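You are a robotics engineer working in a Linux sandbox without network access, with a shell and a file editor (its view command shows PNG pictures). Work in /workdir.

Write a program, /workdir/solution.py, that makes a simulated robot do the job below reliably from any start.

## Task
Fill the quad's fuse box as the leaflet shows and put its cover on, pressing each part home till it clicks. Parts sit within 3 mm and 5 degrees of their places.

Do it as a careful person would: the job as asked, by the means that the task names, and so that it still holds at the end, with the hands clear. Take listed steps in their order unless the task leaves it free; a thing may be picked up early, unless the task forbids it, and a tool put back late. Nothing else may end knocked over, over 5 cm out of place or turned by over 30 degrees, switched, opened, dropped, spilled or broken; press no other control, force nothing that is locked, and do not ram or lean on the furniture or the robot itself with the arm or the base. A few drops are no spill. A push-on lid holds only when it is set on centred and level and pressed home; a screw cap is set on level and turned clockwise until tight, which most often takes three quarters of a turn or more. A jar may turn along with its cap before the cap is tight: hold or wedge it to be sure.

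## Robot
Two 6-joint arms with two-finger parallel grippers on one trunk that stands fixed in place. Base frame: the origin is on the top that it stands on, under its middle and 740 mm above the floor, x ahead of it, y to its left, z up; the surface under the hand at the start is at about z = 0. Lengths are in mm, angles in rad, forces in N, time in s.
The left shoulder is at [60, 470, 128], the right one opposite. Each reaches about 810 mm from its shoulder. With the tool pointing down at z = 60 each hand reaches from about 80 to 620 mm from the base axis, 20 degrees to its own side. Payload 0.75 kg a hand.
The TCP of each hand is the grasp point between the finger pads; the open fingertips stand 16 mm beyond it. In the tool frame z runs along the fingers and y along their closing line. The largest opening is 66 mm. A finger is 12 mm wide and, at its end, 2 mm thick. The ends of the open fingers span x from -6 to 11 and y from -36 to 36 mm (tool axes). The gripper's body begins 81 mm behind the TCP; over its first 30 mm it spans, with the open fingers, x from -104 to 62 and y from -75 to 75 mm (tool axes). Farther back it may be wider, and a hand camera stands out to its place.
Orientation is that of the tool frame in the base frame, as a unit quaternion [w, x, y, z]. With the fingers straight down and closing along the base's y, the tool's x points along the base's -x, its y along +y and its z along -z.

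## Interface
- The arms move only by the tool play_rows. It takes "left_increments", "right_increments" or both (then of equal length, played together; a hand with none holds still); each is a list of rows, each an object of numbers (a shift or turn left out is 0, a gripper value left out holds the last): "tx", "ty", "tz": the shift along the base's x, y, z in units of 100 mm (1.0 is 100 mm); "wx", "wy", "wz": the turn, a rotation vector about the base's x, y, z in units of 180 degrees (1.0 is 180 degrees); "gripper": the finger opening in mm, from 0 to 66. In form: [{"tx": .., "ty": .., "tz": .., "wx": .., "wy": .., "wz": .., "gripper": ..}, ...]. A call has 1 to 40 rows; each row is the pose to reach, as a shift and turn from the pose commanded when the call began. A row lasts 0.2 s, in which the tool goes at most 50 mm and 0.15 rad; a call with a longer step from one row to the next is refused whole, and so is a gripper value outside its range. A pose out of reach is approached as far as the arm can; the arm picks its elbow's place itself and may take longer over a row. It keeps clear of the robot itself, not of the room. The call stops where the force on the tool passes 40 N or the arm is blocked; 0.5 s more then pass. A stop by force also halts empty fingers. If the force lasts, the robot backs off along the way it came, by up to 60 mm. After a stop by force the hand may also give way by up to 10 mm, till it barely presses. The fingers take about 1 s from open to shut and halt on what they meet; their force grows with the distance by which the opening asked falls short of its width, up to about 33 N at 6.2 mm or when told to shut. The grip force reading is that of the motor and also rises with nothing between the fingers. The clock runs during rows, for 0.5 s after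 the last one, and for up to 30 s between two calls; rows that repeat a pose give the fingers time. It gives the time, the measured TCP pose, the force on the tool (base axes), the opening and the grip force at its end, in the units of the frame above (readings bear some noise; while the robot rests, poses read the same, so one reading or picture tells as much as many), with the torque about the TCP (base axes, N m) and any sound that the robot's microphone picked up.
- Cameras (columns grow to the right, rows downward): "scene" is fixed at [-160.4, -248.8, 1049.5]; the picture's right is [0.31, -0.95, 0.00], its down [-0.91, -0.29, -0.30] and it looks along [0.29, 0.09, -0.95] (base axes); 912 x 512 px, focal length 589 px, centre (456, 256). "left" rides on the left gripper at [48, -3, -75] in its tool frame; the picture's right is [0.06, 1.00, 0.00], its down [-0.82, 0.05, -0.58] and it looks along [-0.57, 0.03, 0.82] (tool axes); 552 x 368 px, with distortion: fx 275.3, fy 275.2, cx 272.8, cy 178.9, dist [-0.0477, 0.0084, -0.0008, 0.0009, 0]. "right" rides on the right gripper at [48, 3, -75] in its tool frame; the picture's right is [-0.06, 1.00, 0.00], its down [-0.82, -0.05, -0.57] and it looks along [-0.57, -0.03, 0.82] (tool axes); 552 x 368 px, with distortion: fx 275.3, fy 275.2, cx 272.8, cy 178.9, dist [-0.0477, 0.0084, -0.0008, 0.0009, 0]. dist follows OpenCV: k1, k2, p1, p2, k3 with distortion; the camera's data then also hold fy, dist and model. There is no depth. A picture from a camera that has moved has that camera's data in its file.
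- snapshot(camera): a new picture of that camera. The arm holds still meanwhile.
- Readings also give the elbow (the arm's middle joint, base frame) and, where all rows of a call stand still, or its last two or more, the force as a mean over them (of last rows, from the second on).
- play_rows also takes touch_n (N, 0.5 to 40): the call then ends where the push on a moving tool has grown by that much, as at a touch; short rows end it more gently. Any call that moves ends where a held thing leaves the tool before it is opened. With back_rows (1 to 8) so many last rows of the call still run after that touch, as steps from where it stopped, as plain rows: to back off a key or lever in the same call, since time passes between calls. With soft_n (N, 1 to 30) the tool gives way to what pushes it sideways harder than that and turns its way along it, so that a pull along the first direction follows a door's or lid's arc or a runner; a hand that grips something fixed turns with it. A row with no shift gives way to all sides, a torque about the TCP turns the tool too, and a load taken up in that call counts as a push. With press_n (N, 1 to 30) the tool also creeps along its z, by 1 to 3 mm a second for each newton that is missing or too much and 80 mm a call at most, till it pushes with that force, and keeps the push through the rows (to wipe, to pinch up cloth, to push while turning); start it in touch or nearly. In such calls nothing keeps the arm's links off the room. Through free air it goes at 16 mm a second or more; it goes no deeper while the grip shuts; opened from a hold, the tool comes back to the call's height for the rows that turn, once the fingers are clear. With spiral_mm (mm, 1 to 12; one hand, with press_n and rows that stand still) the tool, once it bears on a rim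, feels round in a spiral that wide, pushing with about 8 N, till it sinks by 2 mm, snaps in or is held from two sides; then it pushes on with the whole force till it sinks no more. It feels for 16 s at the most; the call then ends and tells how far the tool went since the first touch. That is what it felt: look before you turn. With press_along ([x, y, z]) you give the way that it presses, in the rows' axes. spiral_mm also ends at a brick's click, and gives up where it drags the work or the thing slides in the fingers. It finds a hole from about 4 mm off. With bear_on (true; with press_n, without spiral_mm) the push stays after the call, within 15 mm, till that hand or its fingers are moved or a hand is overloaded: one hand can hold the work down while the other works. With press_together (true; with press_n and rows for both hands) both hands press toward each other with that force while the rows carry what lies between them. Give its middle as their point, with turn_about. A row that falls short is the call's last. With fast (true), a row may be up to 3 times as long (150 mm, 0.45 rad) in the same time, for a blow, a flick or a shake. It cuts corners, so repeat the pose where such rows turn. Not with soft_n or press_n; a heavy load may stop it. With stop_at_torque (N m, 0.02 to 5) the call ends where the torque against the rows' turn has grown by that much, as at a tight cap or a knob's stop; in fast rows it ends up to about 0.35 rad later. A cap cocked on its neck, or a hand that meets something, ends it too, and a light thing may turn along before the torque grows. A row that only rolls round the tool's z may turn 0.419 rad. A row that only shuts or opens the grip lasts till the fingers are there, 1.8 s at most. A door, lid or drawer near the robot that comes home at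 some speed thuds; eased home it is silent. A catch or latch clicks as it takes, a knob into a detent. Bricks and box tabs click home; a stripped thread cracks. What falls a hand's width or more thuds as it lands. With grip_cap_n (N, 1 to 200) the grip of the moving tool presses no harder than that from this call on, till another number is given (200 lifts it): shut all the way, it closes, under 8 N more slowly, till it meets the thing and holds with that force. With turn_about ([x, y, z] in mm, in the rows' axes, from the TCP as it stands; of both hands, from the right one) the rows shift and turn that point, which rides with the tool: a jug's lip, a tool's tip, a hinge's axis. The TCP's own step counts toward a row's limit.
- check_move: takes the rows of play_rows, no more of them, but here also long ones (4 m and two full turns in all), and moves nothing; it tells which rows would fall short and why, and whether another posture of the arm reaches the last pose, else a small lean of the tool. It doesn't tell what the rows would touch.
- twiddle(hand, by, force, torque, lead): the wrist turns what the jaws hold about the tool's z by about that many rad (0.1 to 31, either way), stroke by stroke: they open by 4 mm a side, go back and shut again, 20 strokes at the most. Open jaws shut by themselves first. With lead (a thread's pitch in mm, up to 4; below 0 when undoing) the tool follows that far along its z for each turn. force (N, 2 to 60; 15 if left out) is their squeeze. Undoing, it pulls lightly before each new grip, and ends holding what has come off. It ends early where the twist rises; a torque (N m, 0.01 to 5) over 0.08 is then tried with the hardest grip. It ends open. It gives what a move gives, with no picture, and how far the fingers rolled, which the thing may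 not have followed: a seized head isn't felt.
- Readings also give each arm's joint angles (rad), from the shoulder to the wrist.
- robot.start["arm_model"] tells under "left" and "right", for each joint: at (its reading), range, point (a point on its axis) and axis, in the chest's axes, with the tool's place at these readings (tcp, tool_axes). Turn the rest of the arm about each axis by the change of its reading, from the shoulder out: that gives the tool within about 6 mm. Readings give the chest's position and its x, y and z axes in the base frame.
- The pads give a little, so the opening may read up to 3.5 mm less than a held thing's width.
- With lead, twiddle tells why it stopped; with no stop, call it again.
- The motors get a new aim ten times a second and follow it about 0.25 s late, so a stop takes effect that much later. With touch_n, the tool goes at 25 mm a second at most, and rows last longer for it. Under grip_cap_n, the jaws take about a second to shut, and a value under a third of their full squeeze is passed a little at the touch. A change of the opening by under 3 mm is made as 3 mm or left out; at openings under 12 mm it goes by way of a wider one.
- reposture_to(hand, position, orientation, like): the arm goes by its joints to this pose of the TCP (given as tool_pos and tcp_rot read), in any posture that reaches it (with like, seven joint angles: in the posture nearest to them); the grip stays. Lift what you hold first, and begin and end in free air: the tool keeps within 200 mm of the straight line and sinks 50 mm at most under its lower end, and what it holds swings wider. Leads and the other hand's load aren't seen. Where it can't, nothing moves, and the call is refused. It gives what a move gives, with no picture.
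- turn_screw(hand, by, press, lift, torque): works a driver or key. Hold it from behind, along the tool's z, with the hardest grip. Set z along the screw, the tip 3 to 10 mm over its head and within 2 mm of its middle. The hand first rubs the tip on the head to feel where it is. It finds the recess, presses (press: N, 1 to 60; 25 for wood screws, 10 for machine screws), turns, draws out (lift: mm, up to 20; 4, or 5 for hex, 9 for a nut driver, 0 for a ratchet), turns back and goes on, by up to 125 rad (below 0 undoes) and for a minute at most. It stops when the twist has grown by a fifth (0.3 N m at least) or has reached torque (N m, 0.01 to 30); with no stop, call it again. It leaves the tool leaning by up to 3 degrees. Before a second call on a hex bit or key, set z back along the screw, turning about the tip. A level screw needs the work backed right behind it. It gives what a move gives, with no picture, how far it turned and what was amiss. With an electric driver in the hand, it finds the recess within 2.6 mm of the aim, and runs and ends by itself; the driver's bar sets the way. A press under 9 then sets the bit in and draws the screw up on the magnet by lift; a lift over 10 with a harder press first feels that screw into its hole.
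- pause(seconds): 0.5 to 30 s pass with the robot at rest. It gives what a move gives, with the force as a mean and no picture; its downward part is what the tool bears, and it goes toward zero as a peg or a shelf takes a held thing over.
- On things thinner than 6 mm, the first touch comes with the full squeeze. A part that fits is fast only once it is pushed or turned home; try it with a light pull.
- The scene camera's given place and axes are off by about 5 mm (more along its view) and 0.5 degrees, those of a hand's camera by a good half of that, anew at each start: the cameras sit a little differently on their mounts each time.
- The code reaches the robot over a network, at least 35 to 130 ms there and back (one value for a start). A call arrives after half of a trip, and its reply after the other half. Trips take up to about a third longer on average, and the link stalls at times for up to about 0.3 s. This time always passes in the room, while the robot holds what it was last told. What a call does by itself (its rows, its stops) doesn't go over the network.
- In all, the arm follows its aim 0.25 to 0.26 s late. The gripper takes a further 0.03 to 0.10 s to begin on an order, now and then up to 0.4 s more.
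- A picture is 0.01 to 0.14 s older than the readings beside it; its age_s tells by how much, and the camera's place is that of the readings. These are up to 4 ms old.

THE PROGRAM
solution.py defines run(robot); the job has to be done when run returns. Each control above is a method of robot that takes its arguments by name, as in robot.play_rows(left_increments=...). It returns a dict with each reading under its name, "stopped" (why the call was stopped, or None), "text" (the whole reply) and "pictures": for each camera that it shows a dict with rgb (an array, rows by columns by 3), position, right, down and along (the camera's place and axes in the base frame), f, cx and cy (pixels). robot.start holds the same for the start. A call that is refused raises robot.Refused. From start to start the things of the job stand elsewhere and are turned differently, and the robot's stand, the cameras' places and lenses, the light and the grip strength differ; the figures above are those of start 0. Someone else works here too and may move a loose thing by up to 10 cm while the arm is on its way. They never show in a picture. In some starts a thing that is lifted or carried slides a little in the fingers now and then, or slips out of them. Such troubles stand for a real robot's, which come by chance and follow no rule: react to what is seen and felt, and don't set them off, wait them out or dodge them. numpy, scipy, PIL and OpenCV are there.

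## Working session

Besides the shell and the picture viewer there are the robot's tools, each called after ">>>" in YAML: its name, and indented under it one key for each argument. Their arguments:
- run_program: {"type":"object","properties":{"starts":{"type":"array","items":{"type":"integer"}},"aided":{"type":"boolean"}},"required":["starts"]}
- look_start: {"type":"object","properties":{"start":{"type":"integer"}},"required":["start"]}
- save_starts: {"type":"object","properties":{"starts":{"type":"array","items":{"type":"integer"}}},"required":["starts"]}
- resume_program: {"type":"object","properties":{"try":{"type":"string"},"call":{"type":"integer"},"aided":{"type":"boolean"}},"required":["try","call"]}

Start 0 reads:
t: 0.0
left_tool_pos: [321.0, 150.6, 271.2]
left_tcp_rot: [-0.003, 0.0, 1.0, 0.004]
left_force: [-0.2, -0.7, -0.3]
left_torque: [-0.01, 0.05, -0.02]
left_opening: 65.9
left_grasp_force: 0.1
left_joint angles: [0.887, 0.209, 0.0, 1.152, 0.0, 1.789, 0.885]
left_elbow: [135.9, 376.2, 409.0]
right_tool_pos: [396.5, -470.0, 266.4]
right_tcp_rot: [-0.004, -0.001, 1.0, -0.002]
right_force: [0.8, 1.3, -0.2]
right_torque: [0.01, 0.02, 0.01]
right_opening: 65.9
right_grasp_force: 0.1
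right_joint angles: [0.002, -0.065, 0.0, 1.518, -0.003, 1.696, -0.002]
right_elbow: [99.9, -470.0, 431.0]
chest position: [-0.1, 0.1, 128.0]
chest axes: [[1.0, 0.0, 0.0], [0.0, 1.0, 0.0], [0.0, 0.0, 1.0]]
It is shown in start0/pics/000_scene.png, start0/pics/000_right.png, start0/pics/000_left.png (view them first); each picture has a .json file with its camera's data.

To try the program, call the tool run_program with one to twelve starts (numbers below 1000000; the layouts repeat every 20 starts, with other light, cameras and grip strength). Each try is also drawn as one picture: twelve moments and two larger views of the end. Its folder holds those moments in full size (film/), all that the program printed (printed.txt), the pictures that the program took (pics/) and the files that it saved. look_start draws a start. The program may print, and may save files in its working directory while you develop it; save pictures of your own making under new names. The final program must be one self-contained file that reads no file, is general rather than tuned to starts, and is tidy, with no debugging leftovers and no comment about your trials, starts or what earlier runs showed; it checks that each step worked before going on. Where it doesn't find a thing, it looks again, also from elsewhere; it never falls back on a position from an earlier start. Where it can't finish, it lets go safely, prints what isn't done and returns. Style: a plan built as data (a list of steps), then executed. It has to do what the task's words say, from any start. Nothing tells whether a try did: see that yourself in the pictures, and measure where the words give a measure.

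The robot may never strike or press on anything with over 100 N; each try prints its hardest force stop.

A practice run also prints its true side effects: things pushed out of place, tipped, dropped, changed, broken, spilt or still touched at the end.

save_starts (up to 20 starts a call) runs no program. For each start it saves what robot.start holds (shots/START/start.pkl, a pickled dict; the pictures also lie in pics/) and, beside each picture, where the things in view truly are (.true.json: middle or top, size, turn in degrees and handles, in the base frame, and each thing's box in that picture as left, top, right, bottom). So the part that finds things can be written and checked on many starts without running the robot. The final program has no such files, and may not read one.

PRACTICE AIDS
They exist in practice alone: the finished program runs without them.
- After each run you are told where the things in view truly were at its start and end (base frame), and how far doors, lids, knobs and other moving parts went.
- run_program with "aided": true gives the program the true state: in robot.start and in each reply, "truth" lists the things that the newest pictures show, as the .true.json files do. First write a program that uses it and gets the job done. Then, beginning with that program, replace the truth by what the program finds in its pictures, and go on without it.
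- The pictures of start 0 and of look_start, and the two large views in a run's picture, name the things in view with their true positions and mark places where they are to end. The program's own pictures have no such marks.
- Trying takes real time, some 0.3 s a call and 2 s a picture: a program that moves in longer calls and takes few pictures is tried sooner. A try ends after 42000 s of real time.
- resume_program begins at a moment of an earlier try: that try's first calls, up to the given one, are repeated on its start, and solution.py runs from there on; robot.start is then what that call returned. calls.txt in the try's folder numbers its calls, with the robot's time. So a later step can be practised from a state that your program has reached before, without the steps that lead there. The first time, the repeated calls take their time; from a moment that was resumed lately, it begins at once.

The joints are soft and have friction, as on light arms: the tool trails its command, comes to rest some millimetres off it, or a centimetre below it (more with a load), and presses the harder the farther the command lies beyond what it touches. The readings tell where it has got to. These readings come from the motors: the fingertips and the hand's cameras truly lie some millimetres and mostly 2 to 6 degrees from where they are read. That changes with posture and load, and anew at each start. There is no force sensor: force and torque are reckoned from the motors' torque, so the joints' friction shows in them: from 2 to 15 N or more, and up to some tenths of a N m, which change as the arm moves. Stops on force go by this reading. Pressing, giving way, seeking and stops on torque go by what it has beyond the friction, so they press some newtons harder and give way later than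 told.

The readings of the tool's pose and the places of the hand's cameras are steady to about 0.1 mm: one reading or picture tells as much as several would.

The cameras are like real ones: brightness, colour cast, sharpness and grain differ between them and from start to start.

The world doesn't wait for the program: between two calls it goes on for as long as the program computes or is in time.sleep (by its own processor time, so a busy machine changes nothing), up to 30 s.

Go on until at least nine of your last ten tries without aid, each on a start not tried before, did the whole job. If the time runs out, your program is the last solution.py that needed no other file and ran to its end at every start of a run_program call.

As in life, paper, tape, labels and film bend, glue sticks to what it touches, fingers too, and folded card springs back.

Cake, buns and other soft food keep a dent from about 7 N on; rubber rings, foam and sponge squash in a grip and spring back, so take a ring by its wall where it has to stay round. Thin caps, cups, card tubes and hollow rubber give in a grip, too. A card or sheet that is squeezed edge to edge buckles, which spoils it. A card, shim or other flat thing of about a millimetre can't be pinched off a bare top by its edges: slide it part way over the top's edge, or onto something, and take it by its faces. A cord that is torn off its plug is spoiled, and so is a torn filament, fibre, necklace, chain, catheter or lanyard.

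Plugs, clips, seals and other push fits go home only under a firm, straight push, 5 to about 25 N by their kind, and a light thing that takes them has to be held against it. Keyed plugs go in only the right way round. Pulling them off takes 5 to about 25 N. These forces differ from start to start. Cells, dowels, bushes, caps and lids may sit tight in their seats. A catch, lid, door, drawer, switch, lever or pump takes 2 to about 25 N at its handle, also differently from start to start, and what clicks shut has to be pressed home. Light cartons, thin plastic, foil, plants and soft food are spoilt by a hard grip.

```bash
cd /workdir; ls -laR . | head -50; cat start0/pics/*.json; nproc; python3 --version
```

```text
.:
total 16
drwxr-xr-x  4 agent agent 4096 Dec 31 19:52 .
drwxr-xr-x 22 root  root  4096 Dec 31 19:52 ..
drwxr-xr-x  2 agent agent 4096 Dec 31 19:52 pics
drwxr-xr-x  3 agent agent 4096 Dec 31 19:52 start0

./pics:
total 8
drwxr-xr-x 2 agent agent 4096 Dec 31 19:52 .
drwxr-xr-x 4 agent agent 4096 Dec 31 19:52 ..

./start0:
total 12
drwxr-xr-x 3 agent agent 4096 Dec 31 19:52 .
drwxr-xr-x 4 agent agent 4096 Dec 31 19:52 ..
drwxr-xr-x 2 agent agent 4096 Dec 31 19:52 pics

./start0/pics:
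total 1096
drwxr-xr-x 2 agent agent   4096 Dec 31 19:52 .
drwxr-xr-x 3 agent agent   4096 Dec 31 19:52 ..
-rw-r--r-- 1 agent agent    273 Jan  1  1970 000_left.json
-rw-r--r-- 1 agent agent 217833 Jan  1  1970 000_left.png
-rw-r--r-- 1 agent agent    274 Jan  1  1970 000_right.json
-rw-r--r-- 1 agent agent 256215 Jan  1  1970 000_right.png
-rw-r--r-- 1 agent agent    198 Jan  1  1970 000_scene.json
-rw-r--r-- 1 agent agent 619087 Jan  1  1970 000_scene.png
{"position": [273.7, 146.9, 346.7], "right": [-0.0601, 0.9981, 0.0098], "down": [0.8194, 0.0438, 0.5716], "along": [0.5701, 0.0424, -0.8205], "f": 275.3, "cx": 272.8, "cy": 178.9, "fy": 275.2, "dist": [-0.0477, 0.0084, -0.0008, 0.0009, 0], "model": "radial", "age_s": 0.04}{"position": [348.8, -466.7, 341.5], "right": [0.0566, 0.9984, -0.0024], "down": [0.8218, -0.0453, 0.568], "along": [0.567, -0.0341, -0.823], "f": 275.3, "cx": 272.8, "cy": 178.9, "fy": 275.2, "dist": [-0.0477, 0.0084, -0.0008, 0.0009, 0], "model": "radial", "age_s": 0.018}{"position": [-160.4, -248.8, 1049.5], "right": [0.3054, -0.9522, 0.0], "down": [-0.9086, -0.2914, -0.2994], "along": [0.2851, 0.0914, -0.9541], "f": 588.9, "cx": 456.0, "cy": 256.0, "age_s": 0.023}2
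Python 3.13.15
```

View /workdir/start0/pics/000_scene.png

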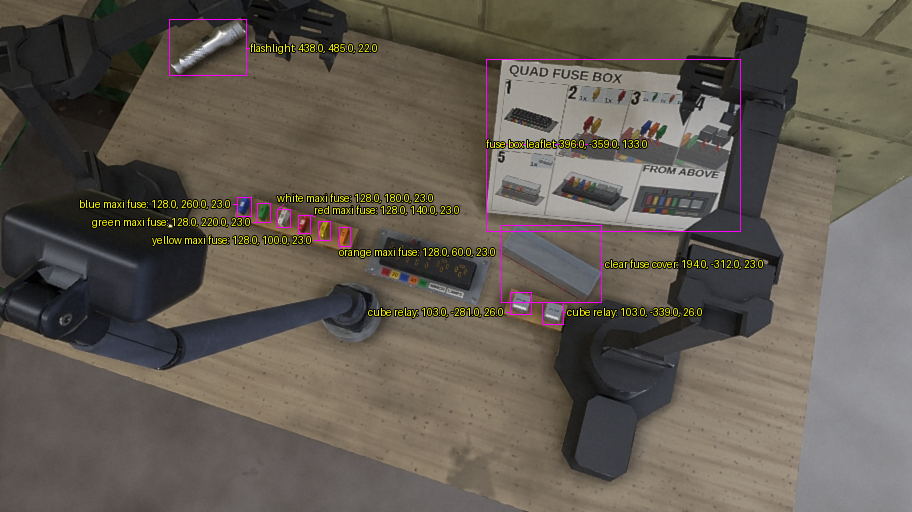

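View /workdir/start0/pics/000_left.png

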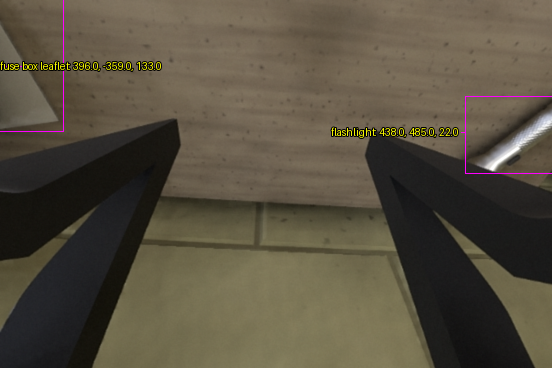

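View /workdir/start0/pics/000_right.png

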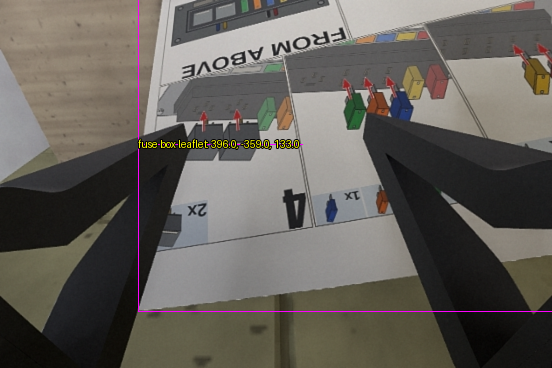

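>>> save_starts:
  starts: [0,1,2,3,4,5,6,7,8,9,10,11,12,13,14,15,16,17,18,19]

```text
shots/0: start.pkl, pics/000_scene.true.json, pics/000_right.true.json, pics/000_left.true.json
shots/1: start.pkl, pics/000_scene.true.json, pics/000_right.true.json, pics/000_left.true.json
shots/2: start.pkl, pics/000_scene.true.json, pics/000_right.true.json, pics/000_left.true.json
shots/3: start.pkl, pics/000_scene.true.json, pics/000_right.true.json, pics/000_left.true.json
shots/4: start.pkl, pics/000_scene.true.json, pics/000_right.true.json, pics/000_left.true.json
shots/5: start.pkl, pics/000_scene.true.json, pics/000_right.true.json, pics/000_left.true.json
shots/6: start.pkl, pics/000_scene.true.json, pics/000_right.true.json, pics/000_left.true.json
shots/7: start.pkl, pics/000_scene.true.json, pics/000_right.true.json, pics/000_left.true.json
shots/8: start.pkl, pics/000_scene.true.json, pics/000_right.true.json, pics/000_left.true.json
shots/9: start.pkl, pics/000_scene.true.json, pics/000_right.true.json, pics/000_left.true.json
shots/10: start.pkl, pics/000_scene.true.json, pics/000_right.true.json, pics/000_left.true.json
shots/11: start.pkl, pics/000_scene.true.json, pics/000_right.true.json, pics/000_left.true.json
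shots/12: start.pkl, pics/000_scene.true.json, pics/000_right.true.json, pics/000_left.true.json
shots/13: start.pkl, pics/000_scene.true.json, pics/000_right.true.json, pics/000_left.true.json
shots/14: start.pkl, pics/000_scene.true.json, pics/000_right.true.json, pics/000_left.true.json
shots/15: start.pkl, pics/000_scene.true.json, pics/000_right.true.json, pics/000_left.true.json
shots/16: start.pkl, pics/000_scene.true.json, pics/000_right.true.json, pics/000_left.true.json
shots/17: start.pkl, pics/000_scene.true.json, pics/000_right.true.json, pics/000_left.true.json
shots/18: start.pkl, pics/000_scene.true.json, pics/000_right.true.json, pics/000_left.true.json
shots/19: start.pkl, pics/000_scene.true.json, pics/000_right.true.json, pics/000_left.true.json
```

```bash
cd /workdir; ls shots/0 shots/0/pics; cat shots/0/pics/000_scene.true.json; echo; python3 -c "
import pickle
d=pickle.load(open('shots/0/start.pkl','rb'))
for k,v in d.items():
    if k=='pictures':
        for c,p in v.items(): print(c,{kk:(vv.shape if hasattr(vv,'shape') else vv) for kk,vv in p.items()})
    else: print(k,repr(v))
"; pip list 2>/dev/null
```

```text
shots/0:
pics
start.pkl

shots/0/pics:
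000_left.json
000_left.png
000_left.true.json
000_right.json
000_right.png
000_right.true.json
000_scene.json
000_scene.png
000_scene.true.json
{"time_s": 0.0, "things": [{"name": "yellow maxi fuse", "centre": [128.0, 100.0, 23.0], "size": [9.0, 29.0, 34.0], "yaw": -90.0, "tilt": 0, "foot_top_z": [6.0, 41.0], "box": [318, 221, 330, 240]}, {"name": "green maxi fuse", "centre": [128.0, 220.0, 23.0], "size": [9.0, 29.0, 34.0], "yaw": -90.0, "tilt": 0, "foot_top_z": [6.0, 41.0], "box": [257, 203, 270, 222]}, {"name": "orange maxi fuse", "centre": [128.0, 60.0, 23.0], "size": [9.0, 29.0, 34.0], "yaw": -90.0, "tilt": 0, "foot_top_z": [6.0, 41.0], "box": [339, 227, 350, 246]}, {"name": "red maxi fuse", "centre": [128.0, 140.0, 23.0], "size": [9.0, 29.0, 34.0], "yaw": -90.0, "tilt": 0, "foot_top_z": [6.0, 41.0], "box": [298, 215, 310, 233]}, {"name": "blue maxi fuse", "centre": [128.0, 260.0, 23.0], "size": [9.0, 29.0, 34.0], "yaw": -90.0, "tilt": 0, "foot_top_z": [6.0, 41.0], "box": [237, 197, 251, 216]}, {"name": "cube relay", "centre": [103.0, -281.0, 26.0], "size": [28.0, 28.0, 36.0], "yaw": -90.0, "tilt": 0, "foot_top_z": [8.0, 44.0], "box": [510, 292, 531, 314]}, {"name": "cube relay", "centre": [103.0, -339.0, 26.0], "size": [28.0, 28.0, 36.0], "yaw": -90.0, "tilt": 0, "foot_top_z": [8.0, 44.0], "box": [542, 302, 563, 324]}, {"name": "clear fuse cover", "centre": [194.0, -312.0, 23.0], "size": [174.0, 50.0, 46.0], "yaw": -105.0, "tilt": 0, "foot_top_z": [0.0, 47.0], "box": [501, 225, 601, 302]}, {"name": "fuse box leaflet", "centre": [396.0, -359.0, 133.0], "size": [420.0, 193.0, 265.0], "yaw": -79.0, "tilt": 0, "foot_top_z": [0.0, 265.0], "box": [486, 59, 740, 231]}, {"name": "white maxi fuse", "centre": [128.0, 180.0, 23.0], "size": [9.0, 29.0, 34.0], "yaw": -90.0, "tilt":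 0, "foot_top_z": [6.0, 41.0], "box": [277, 209, 290, 227]}, {"name": "flashlight", "centre": [438.0, 485.0, 22.0], "size": [167.0, 44.0, 44.0], "yaw": -35.0, "tilt": 0, "foot_top_z": [0.0, 44.0], "handles": [[419.0, 498.0, 18.0]], "box": [169, 19, 246, 75]}]}
stopped None
text 't: 0.0\nleft_tool_pos: [321.0, 150.6, 271.2]\nleft_tcp_rot: [-0.003, 0.0, 1.0, 0.004]\nleft_force: [-0.2, -0.7, -0.3]\nleft_torque: [-0.01, 0.05, -0.02]\nleft_opening: 65.9\nleft_grasp_force: 0.1\nleft_joint angles: [0.887, 0.209, 0.0, 1.152, 0.0, 1.789, 0.885]\nleft_elbow: [135.9, 376.2, 409.0]\nright_tool_pos: [396.5, -470.0, 266.4]\nright_tcp_rot: [-0.004, -0.001, 1.0, -0.002]\nright_force: [0.8, 1.3, -0.2]\nright_torque: [0.01, 0.02, 0.01]\nright_opening: 65.9\nright_grasp_force: 0.1\nright_joint angles: [0.002, -0.065, 0.0, 1.518, -0.003, 1.696, -0.002]\nright_elbow: [99.9, -470.0, 431.0]\nchest position: [-0.1, 0.1, 128.0]\nchest axes: [[1.0, 0.0, 0.0], [0.0, 1.0, 0.0], [0.0, 0.0, 1.0]]'
t 0.0
left_tool_pos [321.0, 150.6, 271.2]
left_tcp_rot [-0.003, 0.0, 1.0, 0.004]
left_force [-0.2, -0.7, -0.3]
left_torque [-0.01, 0.05, -0.02]
left_opening 65.9
left_grasp_force 0.1
left_joint angles [0.887, 0.209, 0.0, 1.152, 0.0, 1.789, 0.885]
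left_elbow [135.9, 376.2, 409.0]
right_tool_pos [396.5, -470.0, 266.4]
right_tcp_rot [-0.004, -0.001, 1.0, -0.002]
right_force [0.8, 1.3, -0.2]
right_torque [0.01, 0.02, 0.01]
right_opening 65.9
right_grasp_force 0.1
right_joint angles [0.002, -0.065, 0.0, 1.518, -0.003, 1.696, -0.002]
right_elbow [99.9, -470.0, 431.0]
chest position [-0.1, 0.1, 128.0]
chest axes [[1.0, 0.0, 0.0], [0.0, 1.0, 0.0], [0.0, 0.0, 1.0]]
scene {'position': (3,), 'right': (3,), 'down': (3,), 'along': (3,), 'f': 588.9, 'cx': 456.0, 'cy': 256.0, 'age_s': 0.023, 'rgb': (512, 912, 3)}
right {'position': (3,), 'right': (3,), 'down': (3,), 'along': (3,), 'f': 275.3, 'cx': 272.8, 'cy': 178.9, 'fy': 275.2, 'dist': (5,), 'model': 'radial', 'age_s': 0.018, 'rgb': (368, 552, 3)}
left {'position': (3,), 'right': (3,), 'down': (3,), 'along': (3,), 'f': 275.3, 'cx': 272.8, 'cy': 178.9, 'fy': 275.2, 'dist': (5,), 'model': 'radial', 'age_s': 0.04, 'rgb': (368, 552, 3)}
arm_model {'left': {'at': [0.88628, 0.21014, 0.0, 1.15227, -0.00087, 1.78896, 0.88471], 'range': [[-3.05433, 3.05433], [-1.81514, 1.22173], [0.0, 0.0], [0.03491, 3.10669], [-3.05433, 3.05433], [-1.8326, 2.19911], [-3.05433, 3.05433]], 'point': [[60.0, 470.0, -48.0], [60.0, 470.0, 0.0], [60.0, 470.0, 0.0], [136.4, 376.4, 281.0], [260.1, 224.8, 322.4], [322.0, 149.0, 343.0], [321.4, 149.9, 238.3]], 'axis': [[0.0, 0.0, -1.0], [0.7747, 0.6324, 0.0], [0.0, 0.0, 0.0], [0.7747, 0.6324, 0.0], [-0.6187, 0.7579, -0.2068], [0.7746, 0.6325, 0.0008], [0.0056, -0.0082, 1.0]], 'slides': [False, False, False, False, False, False, False], 'tcp': [321.0, 150.6, 143.3], 'tool_axes': [[-1.0, 0.0005, 0.0048], [0.0005, 1.0, 0.0082], [-0.0048, 0.0082, -1.0]]}, 'right': {'at': [0.00244, -0.06388, 0.0, 1.51826, -0.00349, 1.69681, -0.00122], 'range': [[-3.05433, 3.05433],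 [-1.81514, 1.22173], [0.0, 0.0], [0.03491, 3.10669], [-3.05433, 3.05433], [-1.8326, 2.19911], [-3.05433, 3.05433]], 'point': [[60.0, -470.0, -48.0], [60.0, -470.0, 0.0], [60.0, -470.0, 0.0], [100.3, -469.9, 303.2], [298.9, -469.4, 326.5], [398.2, -469.2, 338.1], [397.2, -469.5, 233.4]], 'axis': [[0.0, 0.0, 1.0], [-0.0024, 1.0, 0.0], [0.0, 0.0, 0.0], [-0.0024, 1.0, 0.0], [0.9932, 0.0024, 0.1162], [-0.002, 1.0, -0.0034], [-0.0095, -0.0035, -0.9999]], 'slides': [False, False, False, False, False, False, False], 'tcp': [396.4, -469.9, 138.4], 'tool_axes': [[-1.0, -0.0025, 0.0087], [-0.0025, 1.0, -0.0034], [-0.0087, -0.0035, -1.0]]}}
```

View /workdir/shots/0/pics/000_scene.png

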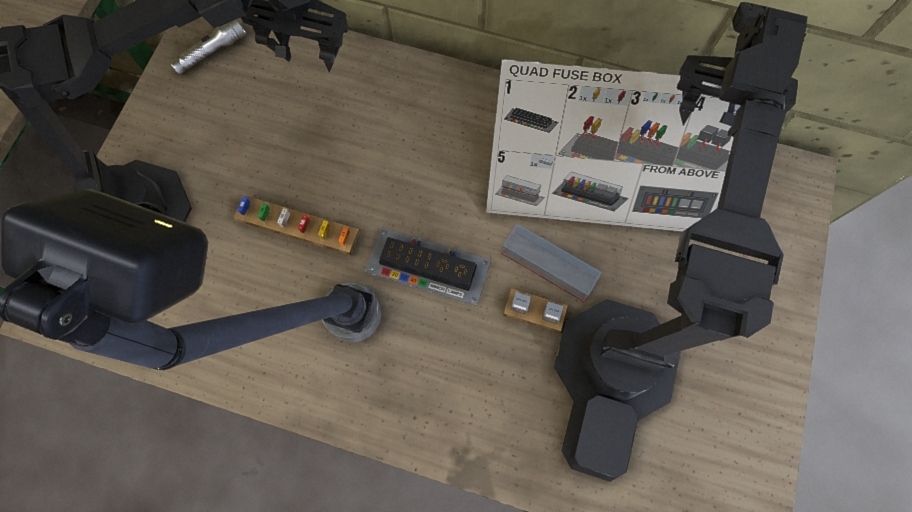

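```bash
cd /workdir; mkdir -p v; python3 -c "
from PIL import Image
im=Image.open('shots/0/pics/000_scene.png')
im.crop((480,50,750,240)).resize((1350,950),Image.LANCZOS).save('v/a.png')
im.crop((220,180,620,350)).resize((1600,680),Image.LANCZOS).save('v/b.png')
for k in range(5):
    W=Image.new('RGB',(1824,1024))
    for i in range(4):
        W.paste(Image.open(f'shots/{k*4+i}/pics/000_scene.png'),((i%2)*912,(i//2)*512))
    W.save(f'v/all{k}.png')
"
python3 - <<'E'
import json,pickle
for s in range(20):
    d=json.load(open(f'/workdir/shots/{s}/pics/000_scene.true.json'))
    st=pickle.load(open(f'/workdir/shots/{s}/start.pkl','rb'))
    print(s, st['left_tool_pos'],st['right_tool_pos'],st['chest position'],st['pictures']['scene']['position'],st['pictures']['scene']['f'])
    print('   ',' | '.join(f"{t['name'].replace(' maxi fuse','')} {[int(x) for x in t['centre']]} {t['yaw']:.0f}" for t in sorted(d['things'],key=lambda t:t['name'])))
E
```

```text
0 [321.0, 150.6, 271.2] [396.5, -470.0, 266.4] [-0.1, 0.1, 128.0] [-160.4 -248.8 1049.5] 588.9
    blue [128, 260, 23] -90 | clear fuse cover [194, -312, 23] -105 | cube relay [103, -281, 26] -90 | cube relay [103, -339, 26] -90 | flashlight [438, 485, 22] -35 | fuse box leaflet [396, -359, 133] -79 | green [128, 220, 23] -90 | orange [128, 60, 23] -90 | red [128, 140, 23] -90 | white [128, 180, 23] -90 | yellow [128, 100, 23] -90
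1 [327.8, 135.7, 220.7] [317.4, -156.9, 249.4] [0.1, -0.0, 127.9] [-338.6    9.7 1370.3] 703.4
    blue [128, 260, 23] -90 | clear fuse cover [215, -375, 23] -84 | cube relay [103, -281, 26] -90 | cube relay [103, -339, 26] -90 | flashlight [438, 485, 22] -35 | fuse box leaflet [383, -355, 133] -84 | green [128, 220, 23] -90 | red [128, 140, 23] -90 | white [128, 180, 23] -90 | yellow [128, 100, 23] -90
2 [340.5, 97.3, 219.6] [306.5, -177.1, 259.4] [0.2, -0.0, 128.0] [-128.  -370.4 1051.6] 538.5
    blue [128, 260, 23] -90 | clear fuse cover [212, -307, 23] -95 | cube relay [103, -281, 26] -90 | cube relay [103, -339, 26] -90 | flashlight [438, 485, 22] -35 | fuse box leaflet [412, -336, 133] -76 | green [128, 220, 23] -90 | orange [128, 60, 23] -90 | red [128, 140, 23] -90 | white [128, 180, 23] -90 | yellow [128, 100, 23] -90
3 [320.3, 151.7, 220.9] [320.3, -151.4, 221.1] [0.1, 0.1, 127.9] [-544.4  638.6  990.1] 703.4
    blue [128, 260, 23] -90 | clear fuse cover [197, -316, 23] -91 | cube relay [103, -281, 26] -90 | cube relay [103, -339, 26] -90 | flashlight [438, 485, 22] -35 | fuse box leaflet [404, -342, 133] -82 | green [128, 220, 23] -90 | orange [128, 60, 23] -90 | red [128, 140, 23] -90 | white [128, 180, 23] -90 | yellow [128, 100, 23] -90
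4 [331.9, 124.7, 219.8] [326.9, -136.2, 254.5] [0.0, -0.0, 127.9] [-267.1 -380.4 1382. ] 703.4
    blue [128, 260, 23] -90 | clear fuse cover [209, -307, 23] -77 | cube relay [103, -281, 26] -90 | cube relay [103, -339, 26] -90 | flashlight [438, 485, 22] -35 | fuse box leaflet [423, -333, 133] -78 | green [128, 220, 23] -90 | orange [128, 60, 23] -90 | red [128, 140, 23] -90 | white [128, 180, 23] -90 | yellow [128, 100, 23] -90
5 [339.5, 100.6, 220.6] [316.2, -160.7, 253.9] [-0.1, 0.2, 128.1] [-307.6  364.4  797.7] 691.0
    blue [228, 260, 23] -90 | clear fuse cover [274, -357, 23] -98 | cube relay [203, -281, 26] -90 | cube relay [203, -339, 26] -90 | fuse box leaflet [502, -354, 133] -79 | green [228, 220, 23] -90 | orange [228, 60, 23] -90 | red [228, 140, 23] -90 | white [228, 180, 23] -90 | yellow [228, 100, 23] -90
6 [319.7, 152.7, 220.8] [368.4, -197.4, 221.4] [-0.2, 0.0, 128.0] [-189.8 -599.8  865.1] 611.8
    blue [128, 260, 23] -90 | clear fuse cover [198, -269, 23] -105 | cube relay [103, -281, 26] -90 | cube relay [103, -339, 26] -90 | flashlight [438, 485, 22] -35 | fuse box leaflet [377, -332, 133] -87 | green [128, 220, 23] -90 | orange [128, 60, 23] -90 | red [128, 140, 23] -90 | white [128, 180, 23] -90 | yellow [128, 100, 23] -90
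7 [329.8, 129.4, 265.0] [307.4, -175.1, 258.6] [0.1, 0.1, 128.0] [-188.1   70.7 1006.9] 580.4
    blue [128, 260, 23] -90 | clear fuse cover [212, -279, 23] -100 | cube relay [103, -281, 26] -90 | cube relay [103, -339, 26] -90 | flashlight [438, 485, 22] -35 | fuse box leaflet [373, -312, 133] -91 | green [128, 220, 23] -90 | orange [128, 60, 23] -90 | red [128, 140, 23] -90 | white [128, 180, 23] -90 | yellow [128, 100, 23] -90
8 [333.6, 118.7, 242.5] [325.3, -140.2, 273.8] [0.0, 0.0, 127.8] [-347.2 -518.3  874. ] 696.4
    blue [128, 260, 23] -90 | clear fuse cover [248, -317, 23] -104 | cube relay [103, -281, 26] -90 | cube relay [103, -339, 26] -90 | flashlight [438, 485, 22] -35 | fuse box leaflet [420, -343, 133] -91 | green [128, 220, 23] -90 | orange [128, 60, 23] -90 | red [128, 140, 23] -90 | white [128, 180, 23] -90 | yellow [128, 100, 23] -90
9 [374.4, 187.5, 220.3] [314.7, -161.8, 221.4] [0.0, 0.2, 128.0] [-140.8  -99.8 1068. ] 674.3
    blue [128, 260, 23] -90 | clear fuse cover [238, -344, 23] -110 | cube relay [103, -281, 26] -90 | cube relay [103, -339, 26] -90 | flashlight [438, 485, 22] -35 | fuse box leaflet [440, -320, 133] -85 | green [128, 220, 23] -90 | orange [128, 60, 23] -90 | red [128, 140, 23] -90 | white [128, 180, 23] -90 | yellow [128, 100, 23] -90
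10 [374.5, 187.4, 221.0] [326.9, -137.7, 221.3] [-0.2, 0.0, 128.0] [-395.2  445.2  654.3] 703.4
    blue [128, 260, 23] -90 | clear fuse cover [187, -325, 23] -76 | cube relay [103, -281, 26] -90 | cube relay [103, -339, 26] -90 | flashlight [438, 485, 22] -35 | fuse box leaflet [375, -326, 133] -86 | green [128, 220, 23] -90 | orange [128, 60, 23] -90 | red [128, 140, 23] -90 | white [128, 180, 23] -90 | yellow [128, 100, 23] -90
11 [337.9, 107.0, 220.2] [303.2, -182.7, 255.4] [-0.0, 0.0, 128.0] [ -73.7  113.5 1371.8] 646.5
    blue [278, 210, 23] -90 | clear fuse cover [335, -393, 23] -84 | cube relay [253, -331, 26] -90 | cube relay [253, -389, 26] -90 | fuse box leaflet [559, -379, 133] -106 | green [278, 170, 23] -90 | orange [278, 10, 23] -90 | red [278, 90, 23] -90 | white [278, 130, 23] -90 | yellow [278, 50, 23] -90
12 [351.1, 49.7, 219.0] [287.4, -206.8, 287.2] [0.1, 0.0, 128.1] [-103.2 -165.9 1044.4] 703.4
    blue [278, 210, 23] -90 | clear fuse cover [330, -445, 23] -93 | cube relay [253, -331, 26] -90 | cube relay [253, -389, 26] -90 | fuse box leaflet [531, -395, 133] -83 | green [278, 170, 23] -90 | orange [278, 10, 23] -90 | red [278, 90, 23] -90 | white [278, 130, 23] -90 | yellow [278, 50, 23] -90
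13 [340.2, 98.0, 220.7] [395.8, -470.5, 215.6] [-0.1, 0.2, 128.2] [-732.7  949.1 1133.7] 703.4
    blue [128, 260, 23] -90 | clear fuse cover [200, -328, 23] -98 | cube relay [103, -281, 26] -90 | cube relay [103, -339, 26] -90 | flashlight [438, 485, 22] -35 | fuse box leaflet [378, -307, 133] -81 | green [128, 220, 23] -90 | orange [128, 60, 23] -90 | red [128, 140, 23] -90 | white [128, 180, 23] -90 | yellow [128, 100, 23] -90
14 [344.4, 83.8, 220.4] [361.8, -209.9, 221.4] [-0.1, -0.1, 127.9] [ -235.5 -1200.5  1410.4] 703.4
    blue [278, 210, 23] -90 | clear fuse cover [323, -429, 23] -89 | cube relay [253, -331, 26] -90 | cube relay [253, -389, 26] -90 | fuse box leaflet [542, -398, 133] -88 | green [278, 170, 23] -90 | orange [278, 10, 23] -90 | red [278, 90, 23] -90 | white [278, 130, 23] -90 | yellow [278, 50, 23] -90
15 [278.6, 81.5, 275.2] [332.3, -122.0, 220.8] [0.1, 0.0, 128.0] [-201.8 -321.4 1030.6] 644.3
    blue [128, 260, 23] -90 | clear fuse cover [198, -312, 23] -87 | cube relay [103, -281, 26] -90 | cube relay [103, -339, 26] -90 | fuse box leaflet [389, -381, 133] -93 | green [128, 220, 23] -90 | orange [128, 60, 23] -90 | red [128, 140, 23] -90 | white [128, 180, 23] -90 | yellow [128, 100, 23] -90
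16 [344.9, 80.9, 219.7] [288.2, -205.8, 295.8] [-0.0, -0.0, 128.0] [-303.1  265.5  797.3] 703.4
    blue [278, 210, 23] -90 | clear fuse cover [318, -385, 23] -93 | cube relay [253, -331, 26] -90 | cube relay [253, -389, 26] -90 | fuse box leaflet [515, -390, 133] -85 | green [278, 170, 23] -90 | orange [278, 10, 23] -90 | red [278, 90, 23] -90 | white [278, 130, 23] -90 | yellow [278, 50, 23] -90
17 [323.0, 145.6, 221.2] [323.7, -144.7, 263.7] [-0.1, -0.2, 127.9] [-157.7   70.2 1050.2] 575.8
    blue [128, 260, 23] -90 | clear fuse cover [210, -322, 23] -101 | cube relay [103, -281, 26] -90 | cube relay [103, -339, 26] -90 | flashlight [438, 485, 22] -35 | fuse box leaflet [396, -373, 133] -94 | green [128, 220, 23] -90 | orange [128, 60, 23] -90 | red [128, 140, 23] -90 | white [128, 180, 23] -90 | yellow [128, 100, 23] -90
18 [319.0, 154.6, 220.9] [367.6, -200.2, 221.8] [0.1, 0.1, 128.0] [-140.2  -36.4 1033.9] 703.4
    blue [128, 260, 23] -90 | clear fuse cover [194, -379, 23] -77 | cube relay [103, -281, 26] -90 | cube relay [103, -339, 26] -90 | flashlight [438, 485, 22] -35 | fuse box leaflet [396, -316, 133] -90 | green [128, 220, 23] -90 | orange [128, 60, 23] -90 | red [128, 140, 23] -90 | white [128, 180, 23] -90 | yellow [128, 100, 23] -90
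19 [324.7, 142.2, 251.6] [307.9, -175.8, 292.0] [-0.1, 0.1, 128.1] [-134.   103.9 1028.6] 474.2
    blue [128, 260, 23] -90 | clear fuse cover [194, -374, 23] -85 | cube relay [103, -281, 26] -90 | cube relay [103, -339, 26] -90 | flashlight [438, 485, 22] -35 | fuse box leaflet [381, -296, 133] -99 | green [128, 220, 23] -90 | orange [128, 60, 23] -90 | red [128, 140, 23] -90 | white [128, 180, 23] -90 | yellow [128, 100, 23] -90
```

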